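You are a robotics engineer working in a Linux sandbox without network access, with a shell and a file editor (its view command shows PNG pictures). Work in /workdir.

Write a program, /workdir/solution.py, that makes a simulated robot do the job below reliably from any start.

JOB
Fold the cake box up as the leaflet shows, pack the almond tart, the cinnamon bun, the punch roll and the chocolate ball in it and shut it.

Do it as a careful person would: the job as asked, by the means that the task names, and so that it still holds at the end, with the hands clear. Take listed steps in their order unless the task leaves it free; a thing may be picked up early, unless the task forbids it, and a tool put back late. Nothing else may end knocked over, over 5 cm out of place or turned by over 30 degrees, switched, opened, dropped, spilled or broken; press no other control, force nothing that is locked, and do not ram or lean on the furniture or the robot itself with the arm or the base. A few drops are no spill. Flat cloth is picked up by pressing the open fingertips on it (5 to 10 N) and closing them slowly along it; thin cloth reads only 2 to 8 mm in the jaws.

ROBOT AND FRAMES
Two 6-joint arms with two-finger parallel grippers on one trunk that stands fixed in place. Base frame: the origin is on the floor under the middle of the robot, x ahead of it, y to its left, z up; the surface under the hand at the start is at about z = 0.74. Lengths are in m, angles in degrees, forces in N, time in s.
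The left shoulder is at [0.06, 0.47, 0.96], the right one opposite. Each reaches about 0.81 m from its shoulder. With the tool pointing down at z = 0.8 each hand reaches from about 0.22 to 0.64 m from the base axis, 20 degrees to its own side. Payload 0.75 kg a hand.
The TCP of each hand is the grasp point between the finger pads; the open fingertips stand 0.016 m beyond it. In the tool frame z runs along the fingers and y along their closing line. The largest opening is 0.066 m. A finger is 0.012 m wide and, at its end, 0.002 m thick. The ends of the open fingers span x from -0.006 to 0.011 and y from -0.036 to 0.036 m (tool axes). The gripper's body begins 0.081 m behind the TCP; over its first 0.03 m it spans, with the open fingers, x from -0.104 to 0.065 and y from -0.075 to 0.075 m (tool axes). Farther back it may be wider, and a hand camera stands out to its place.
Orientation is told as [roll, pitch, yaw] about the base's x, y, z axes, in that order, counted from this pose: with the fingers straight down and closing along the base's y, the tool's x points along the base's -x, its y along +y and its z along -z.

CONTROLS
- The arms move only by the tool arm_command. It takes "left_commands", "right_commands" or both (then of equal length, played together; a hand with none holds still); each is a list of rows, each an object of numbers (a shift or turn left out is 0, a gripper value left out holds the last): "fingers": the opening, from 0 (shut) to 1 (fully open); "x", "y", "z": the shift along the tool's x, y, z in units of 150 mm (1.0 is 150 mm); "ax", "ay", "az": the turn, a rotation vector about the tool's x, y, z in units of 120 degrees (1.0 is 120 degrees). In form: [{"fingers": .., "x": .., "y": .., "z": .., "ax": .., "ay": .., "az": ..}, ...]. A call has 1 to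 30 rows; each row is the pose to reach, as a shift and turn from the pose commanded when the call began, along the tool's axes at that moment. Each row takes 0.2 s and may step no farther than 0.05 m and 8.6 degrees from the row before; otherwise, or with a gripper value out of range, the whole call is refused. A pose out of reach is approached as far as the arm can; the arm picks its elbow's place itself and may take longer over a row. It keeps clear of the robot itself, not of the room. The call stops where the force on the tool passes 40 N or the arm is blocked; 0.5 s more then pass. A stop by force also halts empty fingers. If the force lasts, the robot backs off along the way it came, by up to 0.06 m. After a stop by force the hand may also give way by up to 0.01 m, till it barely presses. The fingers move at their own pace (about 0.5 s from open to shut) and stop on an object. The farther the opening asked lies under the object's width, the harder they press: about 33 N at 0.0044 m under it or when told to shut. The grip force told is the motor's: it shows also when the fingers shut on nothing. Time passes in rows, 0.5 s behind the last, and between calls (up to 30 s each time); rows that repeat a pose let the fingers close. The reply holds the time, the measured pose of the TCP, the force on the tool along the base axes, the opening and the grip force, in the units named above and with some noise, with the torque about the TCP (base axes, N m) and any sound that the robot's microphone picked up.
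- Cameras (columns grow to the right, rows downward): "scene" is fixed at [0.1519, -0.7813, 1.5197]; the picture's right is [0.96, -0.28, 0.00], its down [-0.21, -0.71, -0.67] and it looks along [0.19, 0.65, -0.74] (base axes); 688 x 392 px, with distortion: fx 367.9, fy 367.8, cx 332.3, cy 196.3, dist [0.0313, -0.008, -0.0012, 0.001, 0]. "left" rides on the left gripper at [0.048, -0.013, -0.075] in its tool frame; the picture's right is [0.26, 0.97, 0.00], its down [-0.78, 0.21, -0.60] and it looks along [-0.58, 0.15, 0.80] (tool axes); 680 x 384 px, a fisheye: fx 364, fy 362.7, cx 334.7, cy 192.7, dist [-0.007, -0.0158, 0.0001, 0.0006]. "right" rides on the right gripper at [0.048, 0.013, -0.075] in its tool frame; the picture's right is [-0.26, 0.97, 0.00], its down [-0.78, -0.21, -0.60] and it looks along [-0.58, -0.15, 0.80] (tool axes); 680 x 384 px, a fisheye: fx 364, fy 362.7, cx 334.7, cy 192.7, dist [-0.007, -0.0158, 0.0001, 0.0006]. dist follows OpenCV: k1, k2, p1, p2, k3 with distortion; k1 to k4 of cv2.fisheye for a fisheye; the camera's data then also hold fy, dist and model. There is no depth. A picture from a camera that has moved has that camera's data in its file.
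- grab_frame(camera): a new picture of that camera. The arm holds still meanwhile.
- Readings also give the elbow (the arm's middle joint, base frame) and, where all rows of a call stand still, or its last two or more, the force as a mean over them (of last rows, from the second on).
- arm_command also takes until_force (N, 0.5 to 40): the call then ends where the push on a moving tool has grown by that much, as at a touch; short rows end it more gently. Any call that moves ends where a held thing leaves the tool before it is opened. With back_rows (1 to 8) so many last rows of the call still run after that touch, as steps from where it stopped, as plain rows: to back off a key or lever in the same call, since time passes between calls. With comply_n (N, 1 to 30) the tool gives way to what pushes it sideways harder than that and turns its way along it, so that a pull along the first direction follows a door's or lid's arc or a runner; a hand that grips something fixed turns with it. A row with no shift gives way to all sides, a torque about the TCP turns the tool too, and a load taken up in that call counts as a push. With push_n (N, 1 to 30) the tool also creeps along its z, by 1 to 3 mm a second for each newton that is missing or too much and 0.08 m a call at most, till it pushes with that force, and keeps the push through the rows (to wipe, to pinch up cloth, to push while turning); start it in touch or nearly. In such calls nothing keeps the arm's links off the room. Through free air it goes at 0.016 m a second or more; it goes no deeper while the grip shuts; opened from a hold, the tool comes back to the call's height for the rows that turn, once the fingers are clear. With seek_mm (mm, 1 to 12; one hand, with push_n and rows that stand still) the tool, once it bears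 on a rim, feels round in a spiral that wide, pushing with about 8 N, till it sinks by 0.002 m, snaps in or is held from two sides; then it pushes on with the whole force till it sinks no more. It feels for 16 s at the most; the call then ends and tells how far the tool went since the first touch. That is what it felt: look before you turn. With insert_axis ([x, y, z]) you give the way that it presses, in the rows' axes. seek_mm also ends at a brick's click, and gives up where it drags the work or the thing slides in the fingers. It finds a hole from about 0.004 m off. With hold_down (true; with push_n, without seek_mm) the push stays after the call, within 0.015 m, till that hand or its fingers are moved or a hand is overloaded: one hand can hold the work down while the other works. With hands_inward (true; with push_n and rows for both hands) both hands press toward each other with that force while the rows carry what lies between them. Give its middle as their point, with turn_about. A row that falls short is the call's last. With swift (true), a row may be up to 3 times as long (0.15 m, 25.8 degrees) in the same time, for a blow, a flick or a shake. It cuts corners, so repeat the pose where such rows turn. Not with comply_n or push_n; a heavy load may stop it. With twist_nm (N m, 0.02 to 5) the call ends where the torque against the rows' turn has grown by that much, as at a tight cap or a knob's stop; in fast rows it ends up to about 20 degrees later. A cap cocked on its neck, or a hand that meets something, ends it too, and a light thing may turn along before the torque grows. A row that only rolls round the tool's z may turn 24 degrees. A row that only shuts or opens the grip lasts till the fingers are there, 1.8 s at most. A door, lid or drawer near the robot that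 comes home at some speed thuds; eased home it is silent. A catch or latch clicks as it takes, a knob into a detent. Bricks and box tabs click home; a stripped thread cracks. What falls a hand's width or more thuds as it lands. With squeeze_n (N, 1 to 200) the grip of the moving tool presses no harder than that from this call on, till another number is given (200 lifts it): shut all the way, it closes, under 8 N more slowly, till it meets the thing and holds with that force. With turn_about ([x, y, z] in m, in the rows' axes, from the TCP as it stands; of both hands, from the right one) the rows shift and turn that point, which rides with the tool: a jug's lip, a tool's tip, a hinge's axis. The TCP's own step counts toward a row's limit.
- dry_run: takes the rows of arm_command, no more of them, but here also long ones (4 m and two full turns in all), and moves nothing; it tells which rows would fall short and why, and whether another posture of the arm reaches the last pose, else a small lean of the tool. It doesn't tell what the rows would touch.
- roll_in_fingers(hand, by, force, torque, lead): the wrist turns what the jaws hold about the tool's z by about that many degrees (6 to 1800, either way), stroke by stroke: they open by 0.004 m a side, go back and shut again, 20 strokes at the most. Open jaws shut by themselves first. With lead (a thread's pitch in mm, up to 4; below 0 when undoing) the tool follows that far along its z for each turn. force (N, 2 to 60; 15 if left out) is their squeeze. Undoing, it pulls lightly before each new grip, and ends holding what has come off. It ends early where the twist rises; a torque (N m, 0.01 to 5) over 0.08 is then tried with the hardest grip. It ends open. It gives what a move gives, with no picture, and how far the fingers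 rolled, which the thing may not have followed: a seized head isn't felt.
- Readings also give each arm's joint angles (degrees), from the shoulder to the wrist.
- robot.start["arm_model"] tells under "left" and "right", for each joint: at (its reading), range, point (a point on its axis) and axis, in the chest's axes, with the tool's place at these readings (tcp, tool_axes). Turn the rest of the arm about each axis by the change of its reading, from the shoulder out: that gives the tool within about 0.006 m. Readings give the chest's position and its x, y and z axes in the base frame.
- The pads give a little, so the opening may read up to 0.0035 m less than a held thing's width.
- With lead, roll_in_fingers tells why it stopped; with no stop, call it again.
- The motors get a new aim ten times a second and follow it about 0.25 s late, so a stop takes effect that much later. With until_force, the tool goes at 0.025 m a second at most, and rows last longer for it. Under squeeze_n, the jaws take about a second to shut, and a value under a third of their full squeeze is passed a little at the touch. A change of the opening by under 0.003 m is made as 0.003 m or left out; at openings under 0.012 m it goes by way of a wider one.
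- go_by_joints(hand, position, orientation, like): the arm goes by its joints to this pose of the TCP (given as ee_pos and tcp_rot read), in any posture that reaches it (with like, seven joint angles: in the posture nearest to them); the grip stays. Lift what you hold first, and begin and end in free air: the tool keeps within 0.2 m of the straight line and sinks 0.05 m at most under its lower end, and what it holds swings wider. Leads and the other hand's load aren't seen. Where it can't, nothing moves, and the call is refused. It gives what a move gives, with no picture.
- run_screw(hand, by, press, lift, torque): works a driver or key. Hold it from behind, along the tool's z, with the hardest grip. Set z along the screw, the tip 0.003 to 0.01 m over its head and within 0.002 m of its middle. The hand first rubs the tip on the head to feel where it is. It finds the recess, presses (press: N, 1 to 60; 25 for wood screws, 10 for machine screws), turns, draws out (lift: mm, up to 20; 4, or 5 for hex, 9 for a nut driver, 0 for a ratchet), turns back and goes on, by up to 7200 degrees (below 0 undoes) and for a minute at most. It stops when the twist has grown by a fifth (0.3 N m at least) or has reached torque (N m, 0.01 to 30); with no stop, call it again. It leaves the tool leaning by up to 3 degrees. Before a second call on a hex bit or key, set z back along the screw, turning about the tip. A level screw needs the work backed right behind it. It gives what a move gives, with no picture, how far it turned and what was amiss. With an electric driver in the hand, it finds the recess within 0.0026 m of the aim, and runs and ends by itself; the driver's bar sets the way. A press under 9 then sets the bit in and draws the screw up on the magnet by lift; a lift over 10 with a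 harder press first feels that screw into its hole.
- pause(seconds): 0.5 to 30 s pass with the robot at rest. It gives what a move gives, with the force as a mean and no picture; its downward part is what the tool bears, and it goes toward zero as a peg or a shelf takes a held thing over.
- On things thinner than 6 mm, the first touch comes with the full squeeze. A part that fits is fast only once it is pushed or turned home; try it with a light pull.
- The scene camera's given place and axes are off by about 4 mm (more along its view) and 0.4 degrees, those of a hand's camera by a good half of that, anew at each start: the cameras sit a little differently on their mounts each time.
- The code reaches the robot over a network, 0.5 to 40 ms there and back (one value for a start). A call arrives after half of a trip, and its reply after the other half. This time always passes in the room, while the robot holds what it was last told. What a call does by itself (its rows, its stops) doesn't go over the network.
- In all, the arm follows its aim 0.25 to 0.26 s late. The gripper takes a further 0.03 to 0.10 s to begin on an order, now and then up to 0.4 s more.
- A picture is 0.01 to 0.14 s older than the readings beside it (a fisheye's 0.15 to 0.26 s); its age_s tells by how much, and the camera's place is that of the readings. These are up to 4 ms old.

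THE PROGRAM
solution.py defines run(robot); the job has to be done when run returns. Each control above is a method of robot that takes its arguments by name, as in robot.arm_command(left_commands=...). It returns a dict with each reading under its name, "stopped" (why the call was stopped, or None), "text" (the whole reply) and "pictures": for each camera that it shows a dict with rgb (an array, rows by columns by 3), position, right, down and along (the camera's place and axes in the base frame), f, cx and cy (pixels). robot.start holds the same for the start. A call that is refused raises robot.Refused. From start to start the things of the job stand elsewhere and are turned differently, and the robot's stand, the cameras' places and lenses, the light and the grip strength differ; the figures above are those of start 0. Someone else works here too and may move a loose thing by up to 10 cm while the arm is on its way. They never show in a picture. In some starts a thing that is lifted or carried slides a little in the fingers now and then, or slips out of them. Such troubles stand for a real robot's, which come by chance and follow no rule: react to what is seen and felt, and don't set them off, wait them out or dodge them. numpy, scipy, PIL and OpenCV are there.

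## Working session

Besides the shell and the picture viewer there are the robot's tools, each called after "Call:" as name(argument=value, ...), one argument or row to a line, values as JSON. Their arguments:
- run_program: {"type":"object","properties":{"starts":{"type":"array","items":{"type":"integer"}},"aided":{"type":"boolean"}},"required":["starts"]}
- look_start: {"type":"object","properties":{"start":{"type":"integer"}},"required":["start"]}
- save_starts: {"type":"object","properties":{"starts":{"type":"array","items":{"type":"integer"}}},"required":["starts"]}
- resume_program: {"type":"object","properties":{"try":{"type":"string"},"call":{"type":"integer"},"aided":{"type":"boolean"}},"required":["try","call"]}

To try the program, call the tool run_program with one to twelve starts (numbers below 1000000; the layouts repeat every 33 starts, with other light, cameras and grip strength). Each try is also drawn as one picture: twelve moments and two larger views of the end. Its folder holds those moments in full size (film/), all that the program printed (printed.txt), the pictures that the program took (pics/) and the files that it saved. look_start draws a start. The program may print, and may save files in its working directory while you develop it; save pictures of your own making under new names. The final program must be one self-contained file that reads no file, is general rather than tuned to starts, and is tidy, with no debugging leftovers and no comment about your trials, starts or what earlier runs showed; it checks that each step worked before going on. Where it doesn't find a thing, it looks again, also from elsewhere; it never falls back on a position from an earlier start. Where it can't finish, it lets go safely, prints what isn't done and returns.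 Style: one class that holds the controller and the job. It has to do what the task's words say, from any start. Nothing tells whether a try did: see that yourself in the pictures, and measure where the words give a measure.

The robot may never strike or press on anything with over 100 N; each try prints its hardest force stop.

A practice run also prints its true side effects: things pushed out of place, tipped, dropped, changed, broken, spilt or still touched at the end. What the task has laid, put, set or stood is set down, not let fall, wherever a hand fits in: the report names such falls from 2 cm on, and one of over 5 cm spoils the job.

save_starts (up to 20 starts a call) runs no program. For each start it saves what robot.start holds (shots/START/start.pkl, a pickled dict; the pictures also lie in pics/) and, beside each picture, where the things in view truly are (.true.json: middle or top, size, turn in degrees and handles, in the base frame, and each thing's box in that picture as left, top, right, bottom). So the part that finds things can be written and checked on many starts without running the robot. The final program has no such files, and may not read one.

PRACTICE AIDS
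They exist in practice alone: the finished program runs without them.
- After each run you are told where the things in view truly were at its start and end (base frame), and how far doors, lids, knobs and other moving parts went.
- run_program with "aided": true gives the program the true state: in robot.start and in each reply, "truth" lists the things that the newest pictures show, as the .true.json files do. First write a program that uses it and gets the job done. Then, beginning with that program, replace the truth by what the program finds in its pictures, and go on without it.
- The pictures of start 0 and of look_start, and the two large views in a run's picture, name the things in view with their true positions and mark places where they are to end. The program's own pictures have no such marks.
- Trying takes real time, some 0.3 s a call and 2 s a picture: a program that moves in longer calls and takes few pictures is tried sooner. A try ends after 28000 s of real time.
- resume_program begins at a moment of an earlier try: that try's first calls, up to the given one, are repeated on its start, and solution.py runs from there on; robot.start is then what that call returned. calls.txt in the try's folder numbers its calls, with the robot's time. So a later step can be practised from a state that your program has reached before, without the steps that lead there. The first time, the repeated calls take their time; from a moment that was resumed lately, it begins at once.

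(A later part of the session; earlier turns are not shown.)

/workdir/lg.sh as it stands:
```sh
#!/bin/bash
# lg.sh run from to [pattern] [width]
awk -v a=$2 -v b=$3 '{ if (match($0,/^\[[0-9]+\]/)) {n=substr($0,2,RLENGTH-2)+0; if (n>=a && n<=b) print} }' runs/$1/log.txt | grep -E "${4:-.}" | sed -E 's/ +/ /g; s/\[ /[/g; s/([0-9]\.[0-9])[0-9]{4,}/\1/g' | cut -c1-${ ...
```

```bash
cd /workdir && cat core.py | sed -n 1,400p
```

```text
import re
from contextlib import suppress

import cv2
import numpy as np
from scipy.ndimage import map_coordinates
from scipy.spatial.transform import Rotation

# Lengths are in millimetres and angles in degrees, except in calls to the robot.
TABLE = 740.0
HANDS = ('left', 'right')
SIDE = {'right': 1, 'left': -1}
DOWN = np.diag([-1.0, 1.0, -1.0])
EX, EY, EZ = np.eye(3)
SHOULDER = {hand: np.array([60.0, -470.0 * s, 960.0]) for hand, s in SIDE.items()}

# The arm: upper arm (forward, up), forearm, wrist to TCP.
UPPER, FORE, HAND = np.array([59.6, 0.0, 300.0]), 300.0, 199.7
TIP = np.array([3.7, 0.0, 16.0])
# Silhouette lines of the finger nearer to the hand camera and of the farther one.
FINGER_LINES = np.array([
    [[[9, 4.4, 14], [14, 18.1, -14]], [[7, -0.2, 16], [1.5, -0.25, 16]], [[-1.45, 0, 14], [-3.95, 0, -14]]],
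    [[[9, 5.6, 14], [14, 20.5, -14]], [[7, -0.25, 16], [1.5, -0.25, 16]], [[-1.15, 0, 14], [-7.0, 0, -14]]]])


class Trouble(Exception):
    """A step could not be done."""


class Stopped(Trouble):
    """A move was cut short."""


def mirrored(half):
    return half + [(-x, y) for x, y in half[::-1]]


def blank():
    """The panels of the box: name -> (parent, point on the crease, crease axis, outline), lying flat.

    The origin is the middle of the floor; y runs towards the lid and x towards the right side.
    """
    panels = {
        'floor': (None, (0, 0), (1, 0), mirrored([(83.5, -87.1), (83.5, 87.1)])),
        'front': ('floor', (0, -87.1), (-1, 0), mirrored([(84.3, -139.2), (84.3, -87.1)])),
        'top': ('front', (0, -139.2), (-1, 0), mirrored([(81.3, -143.9), (82.5, -139.2)])),
        'inner': ('top', (0, -143.9), (-1, 0), mirrored(
            [(29.5, -194.5), (30.5, -196.2), (62, -196.2), (63, -194.5), (78.5, -194.5), (81.3, -143.9)])),
        'back': ('floor', (0, 87.1), (1, 0), mirrored([(83, 87.1), (83, 139.3)])),
        'lid': ('back', (0, 139.3), (1, 0), mirrored([(80.3, 139.3), (80.3, 307)])),
        'flap': ('lid', (0, 307), (1, 0), mirrored([(75, 307), (64, 352.4)])),
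    }
    for s, tag in ((1, '+'), (-1, '-')):
        for name, parent, point, axis, outline in (
                ('side', 'floor', (83.5, 0), (0, -s), [(83.5, -84.7), (135.6, -84.7), (135.6, 84.7), (83.5, 84.7)]),
                ('ear', 'side' + tag, (110, -84.7), (-1, 0),
                 [(86, -144.4), (124.5, -144.4), (134.5, -126), (134.5, -84.7), (86, -84.7)]),
                ('heel', 'side' + tag, (110, 84.7), (1, 0),
                 [(86.3, 84.7), (134.5, 84.7), (134.5, 122.5), (124.3, 142), (86.3, 142)]),
                ('wing', 'lid', (80.3, 222), (0, -s),
                 [(80.3, 143.8), (88, 146.5), (96, 152), (110.3, 168), (124.3, 192), (124.3, 284.6), (80.3, 302)])):
            panels[name + tag] = (parent, (s * point[0], point[1]), axis, [(s * x, y) for x, y in outline][::s])
    return panels


PANELS = blank()
NAMES = list(PANELS)
MAP_CORNER, MAP_SHAPE, MAP_STEP = np.array([200.0, -100.0]), (45, 58), 10.0
SLOTS = [[(s * 28, -84), (s * 28, -80.3), (s * 64.5, -80.3), (s * 64.5, -84)][::s] for s in (1, -1)]

# Layout of the estimated state: for each arm its joint offsets, base shift and camera mount;
# the scene camera's mount; the box's place (x, y, yaw) and its creases; the error of one picture.
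ARM = {'left': 0, 'right': 15}
SCENE, BOX, SHOT, SIZE = 30, 36, 53, 59
CREASE = {name: BOX + 2 + i for i, name in enumerate(NAMES) if i}


def turn(axis, angle=None):
    """Rotation matrix about a unit axis, or of a rotation vector."""
    axis = np.asarray(axis, float)
    return cv2.Rodrigues(np.radians(axis if angle is None else axis * angle))[0]


def turn_vector(R):
    return Rotation.from_matrix(R).as_rotvec(degrees=True)


def unit(v):
    v = np.asarray(v, float)
    return v / (np.linalg.norm(v, axis=-1, keepdims=True) + 1e-12)


def wrap(angle):
    return (angle + 180) % 360 - 180


def chain(hand, q):
    """TCP, tool axes and the (point, axis) of each joint at joint angles q."""
    s = SIDE[hand]
    shoulder = SHOULDER[hand]
    A = turn(EZ, s * q[0])
    elbow = shoulder + A @ turn(EY, q[1]) @ UPPER
    F = A @ turn(EY, q[1] + q[2])
    wrist = elbow + FORE * F[:, 2]
    G = F @ turn(EZ, s * q[3])
    R = G @ turn(EY, q[4]) @ turn(EZ, s * q[5])
    joints = [(shoulder, s * EZ), (shoulder, A[:, 1]), (elbow, A[:, 1]),
              (wrist, s * F[:, 2]), (wrist, G[:, 1]), (wrist, s * R[:, 2])]
    return wrist + HAND * R[:, 2], R, joints


def solve(hand, p, R, like=None):
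    """Joint angles of a tool pose, in the wrist posture nearest to `like`; None out of reach."""
    s = SIDE[hand]
    w = p - HAND * R[:, 2] - SHOULDER[hand]
    d, upper = np.linalg.norm(w), np.linalg.norm(UPPER)
    if not 60 < d < upper + FORE:
        return None
    heading, slope = np.degrees([np.arctan2(w[1], w[0]), np.arctan2(np.hypot(w[0], w[1]), w[2])])
    lift = slope - np.degrees(np.arccos((upper ** 2 + d * d - FORE ** 2) / (2 * upper * d))
                              + np.arctan2(UPPER[0], UPPER[2]))
    fore = slope + np.degrees(np.arccos((FORE ** 2 + d * d - upper ** 2) / (2 * FORE * d)))
    M = (turn(EZ, heading) @ turn(EY, fore)).T @ R
    bend, roll = np.degrees([np.arccos(np.clip(M[2, 2], -1, 1)), np.arctan2(M[1, 2], M[0, 2])])
    if like is not None and abs(wrap(s * roll - like[3])) > 90:
        bend, roll = -bend, wrap(roll + 180)
    N = (turn(EZ, roll) @ turn(EY, bend)).T @ M
    return np.array([s * heading, lift, fore - lift, s * roll, bend, s * np.degrees(np.arctan2(N[1, 0], N[0, 0]))])


def servo_error(hand, q, press=0.0):
    """How far each joint sags past its command while the tool presses down, and how far friction holds it back."""
    p, R, joints = chain(hand, q)
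    shoulder, elbow, wrist = joints[0][0], joints[2][0], joints[3][0]
    weights = [(shoulder + 0.65 * (elbow - shoulder), 8.8, 1), (elbow + 0.6 * (wrist - elbow), 8.3, 2),
               (wrist + R @ [-8, 0, 90], 7.4, 5), (p + R @ TIP, -press, 5)]
    load = np.array([sum(w * (a[1] * (c[0] - o[0]) - a[0] * (c[1] - o[1])) for c, w, k in weights if k >= j) / 1000
                     for j, (o, a) in enumerate(joints)])
    return load * [0, 0.152, 0.145, 0.85, 0.8, 0], np.array([0.24, 0.3 + 0.055 * abs(load[1]), 0.46, 0.15, 0.1, 0.38])


def project(lens, position, axes, points):
    """Pixels of points for a camera at `position` whose `axes` are its right, down and along."""
    x, y, z = np.moveaxis((points - position) @ axes, -1, 0)
    k = lens['dist']
    if lens['model'] == 'fisheye':
        r = np.hypot(x, y) + 1e-9
        t = np.arctan2(r, z)
        scale = t * np.polyval([k[3], k[2], k[1], k[0], 1], t * t) / r
        u, v, unseen = x * scale, y * scale, t > 1.35
    else:
        x, y = x / np.maximum(z, 1), y / np.maximum(z, 1)
        r = x * x + y * y
        scale = np.polyval([k[4], k[1], k[0], 1], r)
        u = x * scale + 2 * k[2] * x * y + k[3] * (r + 2 * x * x)
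        v = y * scale + 2 * k[3] * x * y + k[2] * (r + 2 * y * y)
        unseen = r > 2.5
    pixels = np.stack([u * lens['f'] + lens['cx'], v * lens['fy'] + lens['cy']], -1)
    pixels[unseen] = -1000
    return pixels


def panel_frames(x):
    """For each panel the rotation and shift that take its flat coordinates to the base frame."""
    frames = {'floor': (turn(EZ, x[BOX + 2]), np.array([x[BOX], x[BOX + 1], TABLE + 1]))}
    for name in NAMES[1:]:
        parent, point, axis, _ = PANELS[name]
        R, t = frames[parent]
        folded = R @ turn([*axis, 0], x[CREASE[name]])
        frames[name] = folded, t + (R - folded) @ [*point, 0]
    return frames


def inside(outline, points):
    a = np.asarray(outline, float)
    b = np.roll(a, -1, 0)
    x, y = points[:, :1], points[:, 1:2]
    spans = (a[:, 1] > y) != (b[:, 1] > y)
    return (spans & (x < a[:, 0] + (y - a[:, 1]) * (b[:, 0] - a[:, 0]) / (b[:, 1] - a[:, 1] + 1e-9))).sum(1) % 2 == 1


def first_hit(frames, origin, points):
    """Distance along the rays from origin through the points to the nearest card, and that panel's index."""
    rays = unit(points - origin)
    depth, which = np.full(len(rays), np.inf), np.full(len(rays), -1)
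    for i, name in enumerate(NAMES):
        R, t = frames[name]
        o, d = (origin - t) @ R, rays @ R
        s = -o[2] / np.where(abs(d[:, 2]) < 1e-9, 1e-9, d[:, 2])
        at = o[:2] + s[:, None] * d[:, :2]
        hit = (s > 0) & (s < depth) & inside(PANELS[name][3], at)
        if not i:
            hit &= ~inside(SLOTS[0], at) & ~inside(SLOTS[1], at)
        depth[hit], which[hit] = s[hit], i
    return depth, which


def edge_samples(step=5.0):
    """Points along all panel edges: panel index, flat place, direction and inward normal."""
    index, place, along = [], [], []
    for i, outline in list(enumerate(p[3] for p in PANELS.values())) + [(0, s) for s in SLOTS]:
        corners = np.array(outline, float)
        for a, b in zip(corners, np.roll(corners, -1, 0)):
            length = np.linalg.norm(b - a)
            count = int((length - 3) / step)
            for k in range(count):
                index.append(i)
                place.append([*(a + unit(b - a) * (1.5 + (length - 3) * (k + 0.5) / count)), 0])
                along.append([*unit(b - a), 0])
    return np.array(index), np.array(place), np.array(along), np.cross(EZ, along)


EDGE_PANEL, EDGE_PLACE, EDGE_ALONG, EDGE_INWARD = edge_samples()


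def ramp(values, low, high):
    return np.clip((values - low) / (high - low), 0, 1).astype(np.float32)


def filled(image, size):
    """The image with all hollows narrower than `size` filled up."""
    return cv2.morphologyEx(np.float32(image), cv2.MORPH_CLOSE, np.ones((size, size)))


def pastry_looks(name, u, v):
    """The height of a pastry's outline, and (colour, weight, region) of what is seen at places (u, v) around it."""
    r, oval, side = np.hypot(u, v), np.hypot(u / 27.5, v / 19.5), abs(v) < 10
    return {
        'almond tart': (21, [('crust', 1.4, abs(oval - 1) < 0.06), ('crust', -1.8, oval < 0.8), ('dark', -2, oval < 0.8),
                             ('green', -2, oval < 0.8), ('orange', -1, oval < 0.8)]),
        'cinnamon bun': (17, [('swirled', 0.7, r < 25), ('orange', 0.35, r < 25), ('orange', -1, abs(r - 34) < 4)]),
        'punch roll': (17, [('green', 0.8, side & (abs(u) < 19)), ('dark', 0.2, side & (abs(abs(u) - 27) < 5)),
                            ('green', -1, (abs(abs(v) - 19) < 4) & (abs(u) < 25))]),
        'chocolate ball': (12, [('speckled', 1.1, r < 16), ('speckled', -1, abs(r - 28) < 4), ('orange', -0.6, r < 16)]),
    }[name]


class Core:
    def __init__(self, robot):
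        self.robot = robot
        self.reading = robot.start
        self.x = np.zeros(SIZE)
        arm = [1, 0.7, 0.7, 3, 3, 4, 6, 6, 4, 0.9, 0.9, 3.4, 0.25, 0.25, 0.25]
        self.P = np.diag(np.square(arm * 2 + [4, 4, 10, 0.5, 0.5, 0.5] + [15, 15, 3] + [0.01] * 14 + [1] * 6))
        self.goal = {hand: self.joints(hand) for hand in HANDS}
        self.aim = {hand: q - servo_error(hand, q)[0] for hand, q in self.goal.items()}
        self.way = {hand: np.zeros(6) for hand in HANDS}
        self.press = {hand: 0.0 for hand in HANDS}
        self.gap = {hand: 66.0 for hand in HANDS}
        self.merit = self.clicks = 0
        self.places = {}
        self.bare = np.zeros(MAP_SHAPE, np.float32)
        self.calls = 0  # DEV

    # ---- where the hands and cameras truly are

    def joints(self, hand):
        r = self.reading
        R = Rotation.from_euler('xyz', r[hand + '_tcp_rot'], degrees=True).as_matrix() @ DOWN
        told = np.delete(r[hand + '_joint angles'], 2)
        q = solve(hand, 1000 * np.array(r[hand + '_ee_pos']), R, told)
        return told if q is None or abs(q - told).max() > 0.5 else q

    def tool(self, hand, q=None, x=None):
        x = (self.x if x is None else x)[ARM[hand]:]
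        p, R, _ = chain(hand, (self.joints(hand) if q is None else q) + x[:6])
        return p + x[6:9], R

    def joints_for(self, hand, p, R, like=None):
        x = self.x[ARM[hand]:]
        q = solve(hand, p - x[6:9], R, like)
        return None if q is None else q - x[:6]

    def opening(self, hand):
        return 1000 * self.reading[hand + '_opening']

    @staticmethod
    def mount(hand, x):
        """Place and axes of a hand's camera in its tool frame."""
        s, x = SIDE[hand], x[ARM[hand]:]
        axes = np.array([[-0.2560 * s, -0.7757, -0.5768], [0.9667, -0.2054 * s, -0.1527 * s], [0, -0.5967, 0.8025]])
        return np.array([48, 12.45 * s, -74.6]) + axes @ x[9:12], axes @ turn(x[12:15])

    def camera(self, shot, x=None):
        x = self.x if x is None else x
        if shot['name'] == 'scene':
            axes = np.c_[shot['right'], shot['down'], shot['along']]
            return 1000 * np.array(shot['position']) + axes @ x[SCENE:SCENE + 3], axes @ turn(x[SCENE + 3:SCENE + 6])
        p, R = self.tool(shot['name'], shot['joints'], x)
        place, axes = self.mount(shot['name'], x)
        return p + R @ place + x[SHOT:SHOT + 3], turn(x[SHOT + 3:SHOT + 6]) @ R @ axes

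    def call(self, control, **arguments):
        self.calls += 1  # DEV
        try:
            reply = getattr(self.robot, control)(**arguments)
        except self.robot.Refused as refusal:
            self.log('REFUSED', control, refusal)  # DEV
            raise Stopped(str(refusal)) from refusal
        if 'time' in reply:
            self.reading = reply
        self.clicks += ''.join(re.findall('heard:.*', reply['text'])).count('click')
        self.reply = reply if control != 'dry_run' else self.reply  # DEV
        return reply

    def photo(self, name):
        if name != 'scene':
            self.call('pause', seconds=0.5)
        shot = dict(self.call('grab_frame', camera=name)['pictures'][name], name=name)
        if name != 'scene':
            shot['joints'], shot['opening'] = self.joints(name), self.opening(name)
        self.x[SHOT:] = 0
        self.P[SHOT:], self.P[:, SHOT:] = 0, 0
        self.P[SHOT:, SHOT:] = np.diag(np.square([0.5] * 3 + [0.12] * 3))
        return shot

    # ---- fitting the model to pictures

    def fit(self, shot, find_edges, rounds=7, free=None):
        """Updates the state from the edges in one picture; returns the share of the expected edges that agree.

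        find_edges(x) gives a function from a state to pixels, the edges' normals there, and a search along those.
        """
        x, P = self.x.copy(), self.P.copy()
        information = np.linalg.inv(self.P)
        for k in range(rounds):
            spread = P + self.P * 0.3 ** k
            pixels, normal, search = find_edges(x)
            if len(normal) < 8:
                self.merit = -np.inf
                return 0.0
            here = pixels(x)
            J = np.zeros((len(here), SIZE))
            for i in free or self.free(shot):
                J[:, i] = ((pixels(x + 0.01 * np.eye(SIZE)[i]) - here) * normal).sum(1) / 0.01
            sigma = np.sqrt(np.einsum('ij,jk,ik->i', J, spread, J))
            offset, found, expected = search(here, np.clip(2.5 * sigma + 2.5, 3, 45))
            step = np.zeros(SIZE)
            for scale in (1, 0.5, 0.25, 0.25):
                noise = np.hypot(0.7, scale * sigma)
                weight = found / (1 + ((offset - J @ step) / noise) ** 2) / (4 * noise ** 2)
                P = np.linalg.inv(information + J.T @ (J * weight[:, None]))
                step = P @ (J.T @ (weight * offset) - information @ (x - self.x))
            x = x + step
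        self.x, self.P = x, (P + P.T) / 2
        self.debug = here, normal, offset, found  # DEV
        agrees = found & (abs(offset - J @ step) < 1.5)
        self.merit = expected @ np.where(agrees, 2, -2)
        return float(expected @ agrees / max(expected.sum(), 20))

    def free(self, shot):
        own = range(SCENE, BOX) if shot['name'] == 'scene' else \
            [*range(ARM[shot['name']], ARM[shot['name']] + 15), *range(SHOT, SIZE)]
        return [*own, *(i for i in range(BOX, SHOT) if self.P[i, i] > 0.001)]

    @staticmethod
    def profiles(image, pixels, normal, reach=48, outside=0.0):
        steps = np.arange(-reach, reach + 0.1, 0.5)
        at = pixels[:, None] + normal[:, None] * steps[:, None]
        return steps, map_coordinates(image, [at[..., 1], at[..., 0]], order=1, cval=outside)

    @staticmethod
    def best_step(steps, score, width, least):
        """The strongest peak of each row of scores within the width, preferring near ones."""
        peak = (score[:, 1:-1] >= score[:, :-2]) & (score[:, 1:-1] > score[:, 2:]) & (score[:, :-2] > 0) & (score[:, 2:] > 0)
        near = np.clip(1 - 0.5 * (steps[1:-1] / width[:, None]) ** 2, 0, 1) * (abs(steps[1:-1]) <= width[:, None])
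        rated = np.where(peak & (score[:, 1:-1] > least), np.minimum(score[:, 1:-1], 6 * least) * near + 0.01 * score[:, 1:-1] * (near > 0), 0)
        k, i = rated.argmax(1) + 1, np.arange(len(score))
        a, b, c = score[i, k - 1], score[i, k], score[i, k + 1]
        return steps[k] + np.clip(0.25 * (a - c) / np.minimum(a - 2 * b + c, -1e-9), -0.5, 0.5), rated.max(1) > 0

    def fit_fingers(self, shot):
        hand = shot['name']
        points, along, core = [], [], []
        for s, lines in zip((SIDE[hand], -SIDE[hand]), FINGER_LINES):
            pad = np.array([0, s * shot['opening'] / 2, 0])
            for a, b in lines * [1, s, 1]:
                for t in np.linspace(0, 1, 10 if abs(a[2] - b[2]) else 5):
                    points.append(pad + a + t * (b - a))
                    along.append(unit(b - a))
                    core.append(pad + [4, 0.5 * s, 0])
        points, along, core = np.array(points), np.array(along), np.array(core)
        grey = cv2.GaussianBlur(shot['rgb'].astype(np.float32).mean(2), (0, 0), 0.7)

        def find_edges(x):
            def pixels(state, at=points):
                return project(shot, *self.mount(hand, state), at)
            normal = unit(pixels(x, points + 0.1 * along) - pixels(x)) @ [[0, -1], [1, 0]]
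            normal *= -np.sign(((pixels(x, core) - pixels(x)) * normal).sum(1))[:, None]

            def search(here, width):
                steps, values = self.profiles(grey, here, normal)
                rise = (values[:, 4:] - values[:, :-4]) * (values[:, :-4] < 0.6 * values[:, 4:])
                return *self.best_step(steps[2:-2], rise, width, 20), np.ones(len(here))
            return pixels, normal, search
        return self.fit(shot, find_edges)

    def box_edges(self, shot):
        rgb = cv2.GaussianBlur(shot['rgb'].astype(np.float32), (0, 0), 0.8)
        brown, blue = (0.73 * rgb[..., 0] - rgb[..., 2]) / 120, rgb[..., 2] / 120
```

```bash
cd /workdir && cat core.py | sed -n 400,650p
```

```text
        brown, blue = (0.73 * rgb[..., 0] - rgb[..., 2]) / 120, rgb[..., 2] / 120
        light, bright = np.log(rgb.mean(2) + 8), rgb.max(2)
        dark = cv2.erode((bright < 0.27 * np.percentile(bright, 90)).astype(np.float32), np.ones((3, 3)))
        dark = cv2.dilate(dark, np.ones((7, 7)))
        height, width_ = bright.shape

        def find_edges(x, panels=NAMES):
            frames = panel_frames(x)
            eye, axes = self.camera(shot, x)
            R = np.array([frames[n][0] for n in NAMES])[EDGE_PANEL]
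            shift = np.array([frames[n][1] for n in NAMES])[EDGE_PANEL]
            points = np.einsum('nij,nj->ni', R, EDGE_PLACE) + shift
            along, inward = np.einsum('nij,nj->ni', R, EDGE_ALONG), np.einsum('nij,nj->ni', R, EDGE_INWARD)
            ray, distance = unit(points - eye), np.linalg.norm(points - eye, axis=1)
            across = unit(np.cross(ray, along))
            facing = (across * inward).sum(1)
            across *= np.sign(facing)[:, None]
            # The silhouette is the edge of whichever face of the card lies farther out.
            place = EDGE_PLACE - 0.8 * np.sign((across * R[:, :, 2]).sum(1))[:, None] * EZ
            gap = across * (distance * 1.6 / shot['f'])[:, None]
            depth_in, own = first_hit(frames, eye, points + gap)
            depth_out, behind = first_hit(frames, eye, points - gap)
            far_out = first_hit(frames, eye, points - 2.2 * gap)[1]
            uv = project(shot, eye, axes, points)
            seen = (own == EDGE_PANEL) & (abs(facing) > 0.1) & (uv > 3).all(1) & (uv < [width_ - 4, height - 4]).all(1)
            outline = (behind < 0) & (far_out < 0)
            # In front of flat card an upright panel shows as darker.
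            level = np.array([abs(frames[n][0][2, 2]) for n in NAMES])
            overlap = (behind >= 0) & (far_out == behind) & (depth_out > distance + 8) & (level[behind] > level[EDGE_PANEL] + 0.4)
            use = seen & (outline | overlap) & np.isin(EDGE_PANEL, [NAMES.index(n) for n in panels])
            panel, place, outline = EDGE_PANEL[use], place[use], outline[use]
            normal = unit(project(shot, eye, axes, points[use] + 0.1 * along[use]) - uv[use]) @ [[0, -1], [1, 0]]
            normal *= np.sign(((project(shot, eye, axes, (points + gap)[use]) - uv[use]) * normal).sum(1))[:, None]

            def pixels(state):
                moved = panel_frames(state)
                turned = np.array([moved[n][0] for n in NAMES])[panel]
                at = np.einsum('nij,nj->ni', turned, place) + np.array([moved[n][1] for n in NAMES])[panel]
                return project(shot, *self.camera(shot, state), at)

            def search(here, width):
                def rise(image):
                    values = self.profiles(image, here, normal)[1]
                    return values[:, 6:] - values[:, :-6]
                steps, hidden = self.profiles(dark, here, normal, outside=1.0)
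                score = np.where(outline[:, None], np.minimum(rise(brown), -rise(blue)), -rise(light))
                score[(hidden[:, 6:] > 0) | (hidden[:, :-6] > 0)] = 0
                clear = hidden[:, abs(steps) < 3].max(1, initial=0) == 0
                return *self.best_step(steps[3:-3], score, width, 0.08), clear * np.where(outline, 1, 0.4)
            return pixels, normal, search
        return find_edges

    def fit_box(self, shot):
        return self.fit(shot, self.box_edges(shot))

    def from_above(self, shot, corner, shape, step, height=0.0):
        """The picture as it falls on a level plane, in rows along x and columns along y; black where unseen."""
        grid = np.moveaxis(np.indices(shape), 0, -1) * step + corner
        uv = project(shot, *self.camera(shot), np.dstack([grid, np.full(shape, TABLE + height)])).astype(np.float32)
        return cv2.remap(shot['rgb'], uv[..., 0], uv[..., 1], cv2.INTER_LINEAR).astype(np.float32)

    def spot_box(self, shot, reach, yaws):
        """Searches a picture for the box as it is folded; returns its (x, y, yaw) and the share of its area that speaks for it."""
        x, eye, step, half = self.x.copy(), self.camera(shot)[0], 6.0, 75
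        corner, size = x[BOX:BOX + 2] - reach - half * step, int(2 * reach / step) + 2 * half + 1
        view = self.from_above(shot, corner, (size, size), step)
        light, brown = view.mean(2), np.log((view[..., 0] + 4) / (view[..., 2] + 4))
        bright = np.percentile(light[light > 0], 95) if light.any() else 1.0
        brown -= np.percentile(brown[light >= min(0.7 * bright, light.max())], 20)
        card = (np.clip((brown - 0.22) / 0.12, -1, 1) * ((light > 0.4 * bright) & (brown < 0.75))).astype(np.float32)
        found = []
        for x[BOX + 2] in yaws:
            shape = np.zeros((2 * half + 1,) * 2, np.uint8)
            for name, (R, t) in panel_frames(x).items():
                rays = np.array(PANELS[name][3]) @ R[:, :2].T + t - eye
                shadow = eye[:2] + rays[:, :2] * (TABLE - eye[2]) / np.minimum(rays[:, 2:], -20) - x[BOX:BOX + 2]
                cv2.fillPoly(shape, [np.int32((shadow[:, ::-1] / step + half) * 16)], 1, shift=4)
            pattern = 2 * shape.astype(np.float32) - cv2.dilate(shape, np.ones((11, 11)))
            _, score, _, (column, row) = cv2.minMaxLoc(cv2.matchTemplate(card, pattern, cv2.TM_CCORR))
            found.append((np.r_[corner + (np.array([row, column]) + half) * step, x[BOX + 2]], score / abs(pattern).sum()))
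        return max(found, key=lambda fit: fit[1])

    def colours(self, shot, corner, shape, step, height):
        """Maps of how well each place on a level plane shows each colour, measured against the pale table."""
        rgb = shot['rgb'][::4, ::4].reshape(-1, 3) + 4.0
        rgb = rgb[rgb.mean(1) > 0.65 * np.percentile(rgb.mean(1), 95)]
        brown = rgb[:, 0] / rgb[:, 2]
        white = np.median(rgb[brown <= np.percentile(brown, 50)], 0)
        view = (self.from_above(shot, corner, shape, step, height) + 4) / white
        red, brown, light = np.log(view[..., 0] / view[..., 1]), np.log(view[..., 0] / view[..., 2]), view.max(2)
        shade = light / np.maximum(filled(light, 31), 0.3)
        low, high = -filled(-shade, 5), filled(shade, 5)
        orange = ramp(brown + filled(-brown, 41), 0.3, 0.55) * ramp(brown, 0.7, 0.95) * ramp(red, 0.2, 0.3) * ramp(light, 0.12, 0.25)
        return {'orange': filled(orange, 3), 'swirled': filled(orange * ramp(cv2.blur(high - low, (5, 5)), 0.03, 0.08), 3),
                'crust': ramp(red - cv2.erode(np.float32(red), np.ones((5, 5))), 0.08, 0.2) * ramp(light, 0.2, 0.35),
                'green': ramp(red, -0.1, -0.22) * ramp(light, 0.12, 0.25),
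                'speckled': ramp((high - low) / (low + 0.1), 0.25, 0.6) * ramp(low, 0.55, 0.4),
                'dark': ramp(shade, 0.5, 0.35), 'bare': ramp(brown, 0.75, 0.6) * ramp(light, 0.4, 0.55)}

    def spot_pastry(self, shot, name, middle, reach):
        """Searches a picture for a pastry around a place; returns its (x, y, yaw) and a score of up to 1."""
        step, half = 1.5, 28
        grid = (np.indices((2 * half + 1,) * 2) - half) * step
        corner, size = middle[:2] - reach - half * step, int(2 * reach / step) + 2 * half + 1
        colours = self.colours(shot, corner, (size, size), step, pastry_looks(name, 0, 0)[0])
        yaws, scores = np.arange(0, 180, 180 if name in ('cinnamon bun', 'chocolate ball') else 12), []
        for yaw in yaws:
            regions = pastry_looks(name, *np.tensordot(turn(EZ, -yaw)[:2, :2], grid, 1))[1]
            score = sum(weight * cv2.matchTemplate(colours[colour], np.float32(region / region.sum()), cv2.TM_CCORR)
                        for colour, weight, region in regions)
            scores.append(cv2.GaussianBlur(score, (0, 0), 0.8))
        scores = np.array(scores)
        best = np.unravel_index(scores.argmax(), scores.shape)
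        places = np.moveaxis(np.indices(scores.shape[1:]), 0, -1)
        weights = np.maximum(scores - scores[best] + 0.1, 0) * (abs(places - best[1:]).max(2) < 6)
        centre = (weights.sum(0)[..., None] * places).sum((0, 1)) / weights.sum()
        yaw = np.angle(weights.sum((1, 2)) @ np.exp(2j * np.radians(yaws)), deg=True) / 2
        return np.r_[corner + (centre + half) * step, yaw], float(scores[best])

    def loosen(self, shift=0.0, yaw=0.0):
        standing = [(i, 1.5) for i in CREASE.values() if abs(self.x[i]) > 8 and self.P[i, i] < 9]
        for i, sigma in [(BOX, shift), (BOX + 1, shift), (BOX + 2, yaw)] + standing:
            self.P[i, i] += sigma ** 2

    def expect(self, name, angle, sigma):
        i = CREASE[name]
        self.x[i] = angle
        self.P[i], self.P[:, i] = 0, 0
        self.P[i, i] = sigma ** 2

    # ---- moving

    def jump(self, hand, q):
        """Goes by the joints to these angles, which also fixes the pose commanded."""
        way = np.sign(q - self.joints(hand))
        sag, friction = servo_error(hand, q)
        aim = q - sag + friction * way
        p, R, _ = chain(hand, aim)
        position, orientation = np.round(p / 1000, 5), Rotation.from_matrix(R @ DOWN).as_euler('xyz', degrees=True)
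        stopped = self.call('go_by_joints', hand=hand, position=position.tolist(), orientation=orientation.tolist(),
                            like=np.insert(q, 2, 0).tolist())['stopped']
        self.aim[hand], self.way[hand], self.goal[hand] = aim, way, q
        if stopped:
            self.note('JUMPSTOP ' + stopped[:150] + str(q) + str(self.joints(hand)), hand)  # DEV
            self.halt([hand], stopped)

    def halt(self, hands, reason):
        """Gives up what the hands were doing."""
        for hand in hands:
            q = self.goal[hand] = self.joints(hand)
            self.aim[hand] = q - servo_error(hand, q)[0]
            self.way[hand], self.press[hand], self.gap[hand] = np.zeros(6), 0.0, self.opening(hand)
        raise Stopped(reason)

    def row(self, hand, aim, opening=None):
        """A row of a command that takes a hand to these joint angles and this opening."""
        (p0, R0, _), (p, R, _) = chain(hand, self.aim[hand]), chain(hand, aim)
        values = [*((p - p0) @ R0 / 150).tolist(), *(turn_vector(R0.T @ R) / 120).tolist()]
        if opening is not None:
            values.append(float(np.clip(opening / 66, 0, 1)))
        return dict(zip(('x', 'y', 'z', 'ax', 'ay', 'az', 'fingers'), values))

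    def reaches(self, hand, p, R):
        """Whether a hand can take a pose with some room to spare."""
        q = self.joints_for(hand, p - 4 * EX, R)
        if q is None or abs(q[5]) > 165 or np.linalg.norm(p - HAND * R[:, 2] - SHOULDER[hand]) > 585:
            return False
        with suppress(Stopped):
            return 'no clear posture' not in self.call('dry_run', **{hand + '_commands': [self.row(hand, q)]})['text']

    def send(self, plans, again=2, **options):
        """Plays rows of (joint aims, opening in mm or None) for one or both hands."""
        steps = {hand: [] for hand in plans}
        for hand, plan in plans.items():
            last = self.aim[hand]
            for aim, opening in plan:
                (p0, R0, _), (p, R, _) = chain(hand, last), chain(hand, aim)
                parts = int(max(np.linalg.norm(p - p0) / 46, np.linalg.norm(turn_vector(R0.T @ R)) / 8.2)) + 1
                steps[hand] += [(last + (aim - last) * (k + 1) / parts, opening) for k in range(parts)]
                last = aim
        count = max(map(len, steps.values()))
        for first in range(0, count, 30):
            commands = {}
            for hand, plan in steps.items():
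                rows = [plan[min(k, len(plan) - 1)] for k in range(first, min(first + 30, count))]
                commands[hand + '_commands'] = [self.row(hand, *row) for row in rows]
                self.aim[hand] = rows[-1][0]
            reply = self.call('arm_command', **commands, **options)
            stopped = reply['stopped'] or ''.join(re.findall('out of reach.*', reply['text']))
            if not stopped:
                continue
            self.note('STOP ' + stopped[:150], hand)  # DEV
            for hand in plans:
                q = self.joints(hand)
                self.aim[hand] = q - servo_error(hand, q)[0]
            # When card slips in the jaws or they let go of it, the robot drops its command: it is given again.
            row = re.search(r'row (\d+)', stopped)
            if row and again and ('left the tool' in stopped or 'short by 0.0 m' in stopped):
                done = first + int(row.group(1)) - 1
                rest = {hand: plan[min(done, len(plan) - 1):] for hand, plan in steps.items()}
                return self.send(rest, again - 1, **options)
            self.halt(plans, stopped)

    def plan(self, hand, poses, speed=25.0, spin=6.5, press=0.0, jaws=66.0, steady=False):
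        """Rows that take the tool through (TCP, axes, opening) poses, making up for sag and friction."""
        q, rows = self.goal[hand], []
        p0, R0 = self.tool(hand, q)
        way, before, told, pressed = self.way[hand], self.gap[hand], self.gap[hand], self.press[hand]
        for p, R, opening in poses:
            twist = turn_vector(R @ R0.T)
            opening = before if opening is None else opening
            count = int(np.ceil(max(1, np.linalg.norm(p - p0) / speed, np.linalg.norm(twist) / spin,
                                    abs(press - pressed) / 6, abs(opening - before) / jaws)))
            end = self.joints_for(hand, p, R, q)
            if steady and end is not None:
                count = max(count, int(abs(wrap(end - q)).max() / 4) + 1)
            for t in np.arange(1, count + 1) / count:
                new = self.joints_for(hand, p0 + t * (p - p0), turn(twist * t) @ R0, q)
                if new is None:
                    raise Trouble('a place is out of reach')
                way = np.where((abs(new - q) > 0.02) & (not steady), np.sign(new - q), way)
                q = new
                sag, friction = servo_error(hand, q, pressed + t * (press - pressed))
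                # The jaws take no step under 3 mm.
                gap = before + t * (opening - before)
                if min(abs(gap - told), abs(gap - opening)) > 3.05 or t == 1:
                    told = gap
                rows.append((q - sag + friction * way, told))
            p0, R0, before, pressed = p, R, opening, press
        self.goal[hand], self.way[hand], self.press[hand], self.gap[hand] = q, way, press, before
        return rows

    def move(self, hand, poses, speed=25.0, spin=6.5, press=0.0, jaws=66.0, steady=False, wait=0, **options):
        rows = self.plan(hand, poses, speed, spin, press, jaws, steady)
        self.send({hand: rows + rows[-1:] * wait}, **options)

    def trim(self, hand, tolerance=0.7, tries=4):
        """Nudges the joints until the tool has come to its goal."""
        goal = self.goal[hand]
        friction = servo_error(hand, goal)[1]
        for _ in range(tries):
            error = goal - self.joints(hand)
            off = abs(error) * [9, 9, 6, 3.5, 3.5, 1] > 0.6 * tolerance
            if not off.any():
                break
            way = np.where(off, np.sign(error), self.way[hand])
            aim = self.aim[hand] + off * error + 0.8 * friction * (way - self.way[hand])
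            self.way[hand] = way
            self.send({hand: [(aim, None)] * 2})
```

```bash
cd /workdir && ./lg.sh 078_start7 1029 1200 . 260; echo; ./lg.sh 078_start11 1058 1300 . 260
```

```text
[1029] pastry chocolate ball left 0.92 [392.6 54.2 0. ] err [-4.4 2.2 -55. ] 0
[1033] see right 0.98 box [357.5 14.8 180.2] err [-4.9 1.4 0.5] {'inner': (90, 94)} 
[1035] forked: tips [2.6 234.7 74.7] [2.3 288.9 37.1] op 65.9 g 0.0 F [4. 3. 3.] | box [362.4 13.6 179.7] 0 inner 94 back 20 lid -2 flap 47 side+ 90 side- 89 heel+ 92 heel- 91 wing+ 86 wing- 87
[1036] upright: tips [2.8 35.7 199. ] [2.2 101.6 199.5] op 65.9 g 0.2 F [6. 11. -2.] | box [362.4 13.5 179.7] 0 top 85 back 81 lid 6 flap 47 side+ 90 side- 89 heel+ 92 heel- 91 wing+ 86 wing- 87
[1037] 45: tips [5.9 -63.4 204.7] [5.2 -16.8 158.2] op 65.9 g 0.4 F [0. -2. 3.] | box [363.2 15.1 180.1] 0 front 90 top 85 inner 94 lid 44 flap 47 side- 89 ear+ 90 ear- 90 wing+ 87 wing- 87
[1038] 66: tips [6.2 0.1 101. ] [6.2 11.4 89.7] op 16.0 g 0.2 F [-1. -1. 3.] | box [363.1 15.8 180. ] 0 top 85 back 90 lid 65 flap 47 side+ 90 side- 89 heel+ 92 heel- 91 wing+ 88 wing- 87
[1040] taken: tips [7. -112.2 93.1] [6.9 -47.7 106.8] op 65.9 g 0.1 F [-0. 2. 4.] | box [363. 15.7 180. ] 0 front 90 top 85 inner 94 back 90 lid 68 flap 49 ear+ 90 ear- 90 wing+ 88 wing- 87
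[1044] backed: tips [6.3 89.7 37.2] [6.4 101.1 25.9] op 16.0 g 0.0 F [0. -1. 2.] | box [363. 15.7 180. ] 0 front 90 top 85 inner 94 back 90 lid 68 flap 49 ear+ 90 ear- 90 heel+ 92 heel- 91
[1045] tucking: tips [6. -92.8 88.8] [5.9 -46.2 101.4] op 48.3 g 0.2 F [-1. 2. 2.] | box [363. 15.8 180. ] 0 front 90 top 85 inner 94 back 88 lid 73 flap 64 ear+ 90 ear- 90 heel+ 92 heel- 91
[1046] tucking: tips [5.6 -87.1 86.9] [5.3 -43.9 101.1] op 45.4 g 0.1 F [-5. 7. -2.] | box [363. 15.8 180. ] 0 front 90 top 85 inner 94 back 88 lid 73 flap 75 ear+ 90 ear- 90 heel+ 92 heel- 91
[1047] tucking: tips [5.6 -81.1 86.8] [5.1 -40.8 100.7] op 42.6 g 1.1 F [5. -7. 3.] | box [364.6 15.9 179.7] 0 front 90 top 85 inner 94 back 86 lid 74 flap 84 ear+ 90 ear- 90 heel+ 90 heel- 89
[1048] tucking: tips [5.5 -77.5 87.5] [4.5 -39.3 99.1] op 39.9 g 0.6 F [5. -8. 2.] | box [365.9 15.1 179.4] 0 front 90 top 85 inner 94 back 86 lid 75 flap 91 ear+ 90 ear- 90 heel+ 89 heel- 89
[1052] tucked: tips [5.6 -71.6 88.1] [5.9 -33.5 100.1] op 39.9 g 0.4 F [-0. -1. 4.] | box [363.7 15. 180.9] 0 front 90 top 85 inner 94 back 86 lid 74 flap 106 ear+ 90 ear- 90 heel+ 89 heel- 89
[1053] entered: tips [5.3 -79.5 68.1] [5.6 -42.5 83. ] op 39.9 g 0.6 F [-0. -0. 3.] | box [364. 14.7 180.7] 0 front 90 top 85 inner 94 back 87 lid 81 flap 95 ear+ 90 ear- 90 heel+ 89 heel- 89
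[1054] freed: tips [4.8 -105.5 65.3] [5.2 -41.7 81.6] op 65.9 g 0.4 F [4. -5. 2.] | box [364. 15. 180.7] 0 front 90 top 85 inner 94 back 87 lid 81 flap 93 ear+ 90 ear- 90 heel+ 90 heel- 89
[1055] home 87: tips [4.7 -112.9 60.4] [4.9 -47.3 66.3] op 65.9 g 0.3 F [4. -6. 2.] | box [364. 15. 180.7] 0 front 90 top 85 inner 94 back 87 lid 88 flap 91 ear+ 90 ear- 90 heel+ 90 heel- 89
[1056] home 90: tips [6.2 -114.1 51.9] [7.1 -48.6 57.5] op 65.7 g 0.0 F [-1. 1. 3.] | box [364. 15.1 180.7] 0 front 90 top 85 inner 94 back 88 lid 91 flap 88 ear+ 90 ear- 90 heel+ 90 heel- 90
[1060] off: tips [6.6 125. 99.8] [6.9 136.4 88.5] op 16.0 g 0.1 F [-4. -4. -5.] | box [363.8 15.1 180.7] 0 top 85 back 88 lid 92 flap 88 side+ 90 side- 89 heel+ 90 heel- 90 wing+ 88 wing- 88
[1065] see right 0.97 box [360.1 17.2 181.1] err [-3.8 2.2 0.4] {'inner': (90, 94), 'back': (87, 88), 'lid': (92, 92), 'flap': (90, 88)} [160.0, 160.0, -19.2, -64.8, 8.0, -41.2]

[1058] pastry chocolate ball left 0.94 [394.6 55.2 0. ] err [3.6 0.2 -61. ] 0
[1062] see right 0.91 box [359.4 15.5 180.6] err [4.6 -1.5 -0. ] {'inner': (90, 94)} 
[1064] forked: tips [-4.2 237.4 73.2] [-4.4 291.4 35.7] op 65.7 g 0.1 F [4. 2. 3.] | box [354.7 17.1 180.5] 0 inner 94 back 20 lid -2 flap 40 side+ 90 side- 89 heel+ 92 heel- 92 wing+ 85 wing- 88
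[1065] upright: tips [-5.6 37.6 198.9] [-5. 103.6 198.9] op 66.0 g 0.6 F [7. 10. -3.] | box [354.8 17.2 180.7] 0 top 85 back 81 lid 6 flap 40 side+ 90 side- 89 heel+ 92 heel- 92 wing+ 85 wing- 88
[1066] 45: tips [-4.4 -60.2 204.7] [-4.4 -13.4 158. ] op 66.0 g 0.8 F [-0. -2. 3.] | box [354.8 17.1 180.5] 0 front 90 top 85 inner 94 lid 44 flap 40 side- 89 ear+ 90 ear- 90 wing+ 87 wing- 88
[1067] 66: tips [-4.3 1.6 99.6] [-4.3 12.6 88.6] op 15.5 g 0.0 F [-1. -3. 3.] | box [354.8 17.8 180.7] 0 top 85 back 90 lid 66 flap 40 side+ 90 side- 89 heel+ 92 heel- 92 wing+ 88 wing- 88
[1069] taken: tips [-4.2 -110.3 94.2] [-4. -45.8 108. ] op 66.0 g 0.1 F [-0. 2. 3.] | box [355. 17.8 180.7] 0 front 90 top 85 inner 94 back 90 lid 68 flap 46 ear+ 90 ear- 90 wing+ 88 wing- 88
[1072] backed: tips [-4.7 91.5 37.3] [-4.7 102.7 26.2] op 15.8 g 0.0 F [5. 4. 3.] | box [355. 17.8 180.7] 0 front 90 top 85 inner 94 back 90 lid 68 flap 46 ear+ 90 ear- 90 heel+ 92 heel- 92
[1073] tucking: tips [-4.2 -101.1 95.8] [-4.3 -42.3 110. ] op 60.5 g 31.8 F [8. -14. 9.] | box [358. 16.6 180. ] 2 front 90 top 85 inner 94 back 86 lid 74 flap 50 ear+ 90 ear- 90 heel+ 89 heel- 89
[1074] tucking: tips [-3.8 -94.2 97.9] [-3.8 -38.8 116.2] op 58.3 g 28.6 F [-1. -3. 8.] | box [360. 14.6 180. ] 5 front 90 top 85 inner 94 back 86 lid 74 flap 60 ear+ 90 ear- 90 heel+ 89 heel- 89
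[1075] tucking: tips [-3.9 -96.7 90.9] [-4.2 -41.2 109.8] op 58.6 g 30.1 F [1. -8. 11.] | box [361. 10.4 180. ] 11 front 90 top 85 inner 94 back 87 lid 81 flap 58 ear+ 90 ear- 90 heel+ 89 heel- 89
[1076] tucking: tips [-4.2 -96.8 91.2] [-4.2 -40.6 109. ] op 58.9 g 32.2 F [6. -15. 9.] | box [363.4 6.4 180.3] 18 front 90 top 85 inner 94 back 87 lid 87 flap 57 ear+ 90 ear- 90 heel+ 90 heel- 89
[1080] tucked: tips [-3.7 -99.8 86. ] [-4.1 -42.7 103.7] op 59.8 g 32.2 F [4. -30. 21.] | box [364.1 4.1 181.3] 16 front 90 top 85 inner 94 back 87 lid 88 flap 53 ear+ 90 ear- 90 heel+ 90 heel- 89
[1081] entered: tips [-3.7 -101.2 72.5] [-4.1 -46.1 95.1] op 59.5 g 32.1 F [1. -9. 14.] | box [366. 8. 180.] 12 front 90 top 85 inner 94 back 87 lid 88 flap 55 ear+ 90 ear- 90 heel+ 90 heel- 89
[1082] freed: tips [-0.6 -114.3 64.9] [-2.4 -50.3 80.9] op 66.0 g 0.2 F [4. -10. 2.] | box [362.4 14. 179.7] 0 front 90 top 85 inner 94 back 87 lid 82 flap 34 ear+ 90 ear- 90 heel+ 90 heel- 89
[1083] home 87: tips [-1.1 -121. 59.8] [-2.7 -55.2 65. ] op 66.0 g 0.0 F [4. -9. 2.] | box [361.6 14. 179.7] 0 front 90 top 85 inner 94 back 87 lid 89 flap 9 ear+ 90 ear- 90 heel+ 90 heel- 89
[1084] home 90: tips [-0.7 -121.5 52.6] [-2.3 -55.7 57.6] op 66.0 g 0.1 F [-3. -2. 6.] | box [361.4 14.1 179.7] 0 front 90 top 85 inner 94 back 88 lid 91 flap 5 ear+ 90 ear- 90 heel+ 90 heel- 90
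[1088] off: tips [-6.2 114.4 97.5] [-6.4 125.6 86.4] op 15.8 g 0.1 F [-5. -5. -5.] | box [356.4 6.3 179.7] 22 inner 95 back 50 lid 50 flap 23 side+ 90 side- 89 heel+ 89 heel- 89 wing+ 88 wing- 88
[1093] see right 0.00 box [360. 15.5 180.5] err [64. -108.9 0.5] {'inner': (90, 95), 'back': (90, 82), 'lid': (90, 55), 'flap': (90, 23), 'heel-': (92, 89)} [-140.0, -146.0, -164.4, -264.4, -214.0, -239.2]
[1096] see right 0.05 box [359.4 16.3 180.6] err [72. -40. -13.6] {'back': (51, 55), 'lid': (46, 52), 'flap': (55, 23), 'heel-': (92, 89)} [-126.0, -130.0, -60.0, -2.0, -144.0, -142.0]
[1096] seek 0.0 [367.4 137.5 159.6]
[1099] see right 0.02 box [345.6 29.7 181.3] err [51.4 -90.2 -34.5] {'back': (70, 58), 'lid': (52, 58), 'flap': (54, 23)} [-128.0, -136.8, -94.0, -151.6, -185.6, -184.8]
[1099] seek 0.0 [229.4 125.5 153.6]
[1102] see right 0.22 box [321.9 67.5 159.3] err [27.7 -52.3 -56.5] {'back': (86, 54), 'lid': (71, 58), 'flap': (80, 23)} [-138.0, -126.0, -185.2, -183.2, -163.6, -163.6]
[1102] seek 0.0 [361.4 143.5 138.6]
[1105] see right 0.06 box [364.3 13.1 170.5] err [70.1 -107. -45.3] {'back': (66, 54), 'lid': (51, 59), 'flap': (54, 23), 'wing+': (85, 88)} [-150.0, -134.0, -59.2, -162.3, -133.6, -278.8]
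[1105] seek 0.0 [235.4 107.5 138.6]
[1108] see right 0.18 box [350.5 25.3 181.9] err [56.3 -94.7 -33.9] {'back': (74, 54), 'lid': (60, 58), 'flap': (54, 24)} [-106.0, -94.0, -78.0, -78.0, -116.7, -116.7]
[1108] seek 0.0 [229.4 143.5 183.6]
[1111] see right 0.06 box [353.2 2.7 181.9] err [58.9 -117.3 -33.9] {'back': (50, 54), 'lid': (45, 58), 'flap': (55, 24)} [-246.0, -222.0, -117.1, -94.0, -293.2, -227.2]
[1111] seek 0.1 [349.4 143.5 138.6]
[1114] see right 0.06 box [416.4 35.1 174.7] err [122.1 -84.9 -41.1] {'back': (69, 54), 'lid': (55, 58), 'flap': (56, 24)} [-142.0, -158.0, -130.0, -140.8, -180.8, -221.2]
[1114] seek 0.0 [325.4 143.5 141.6]
```

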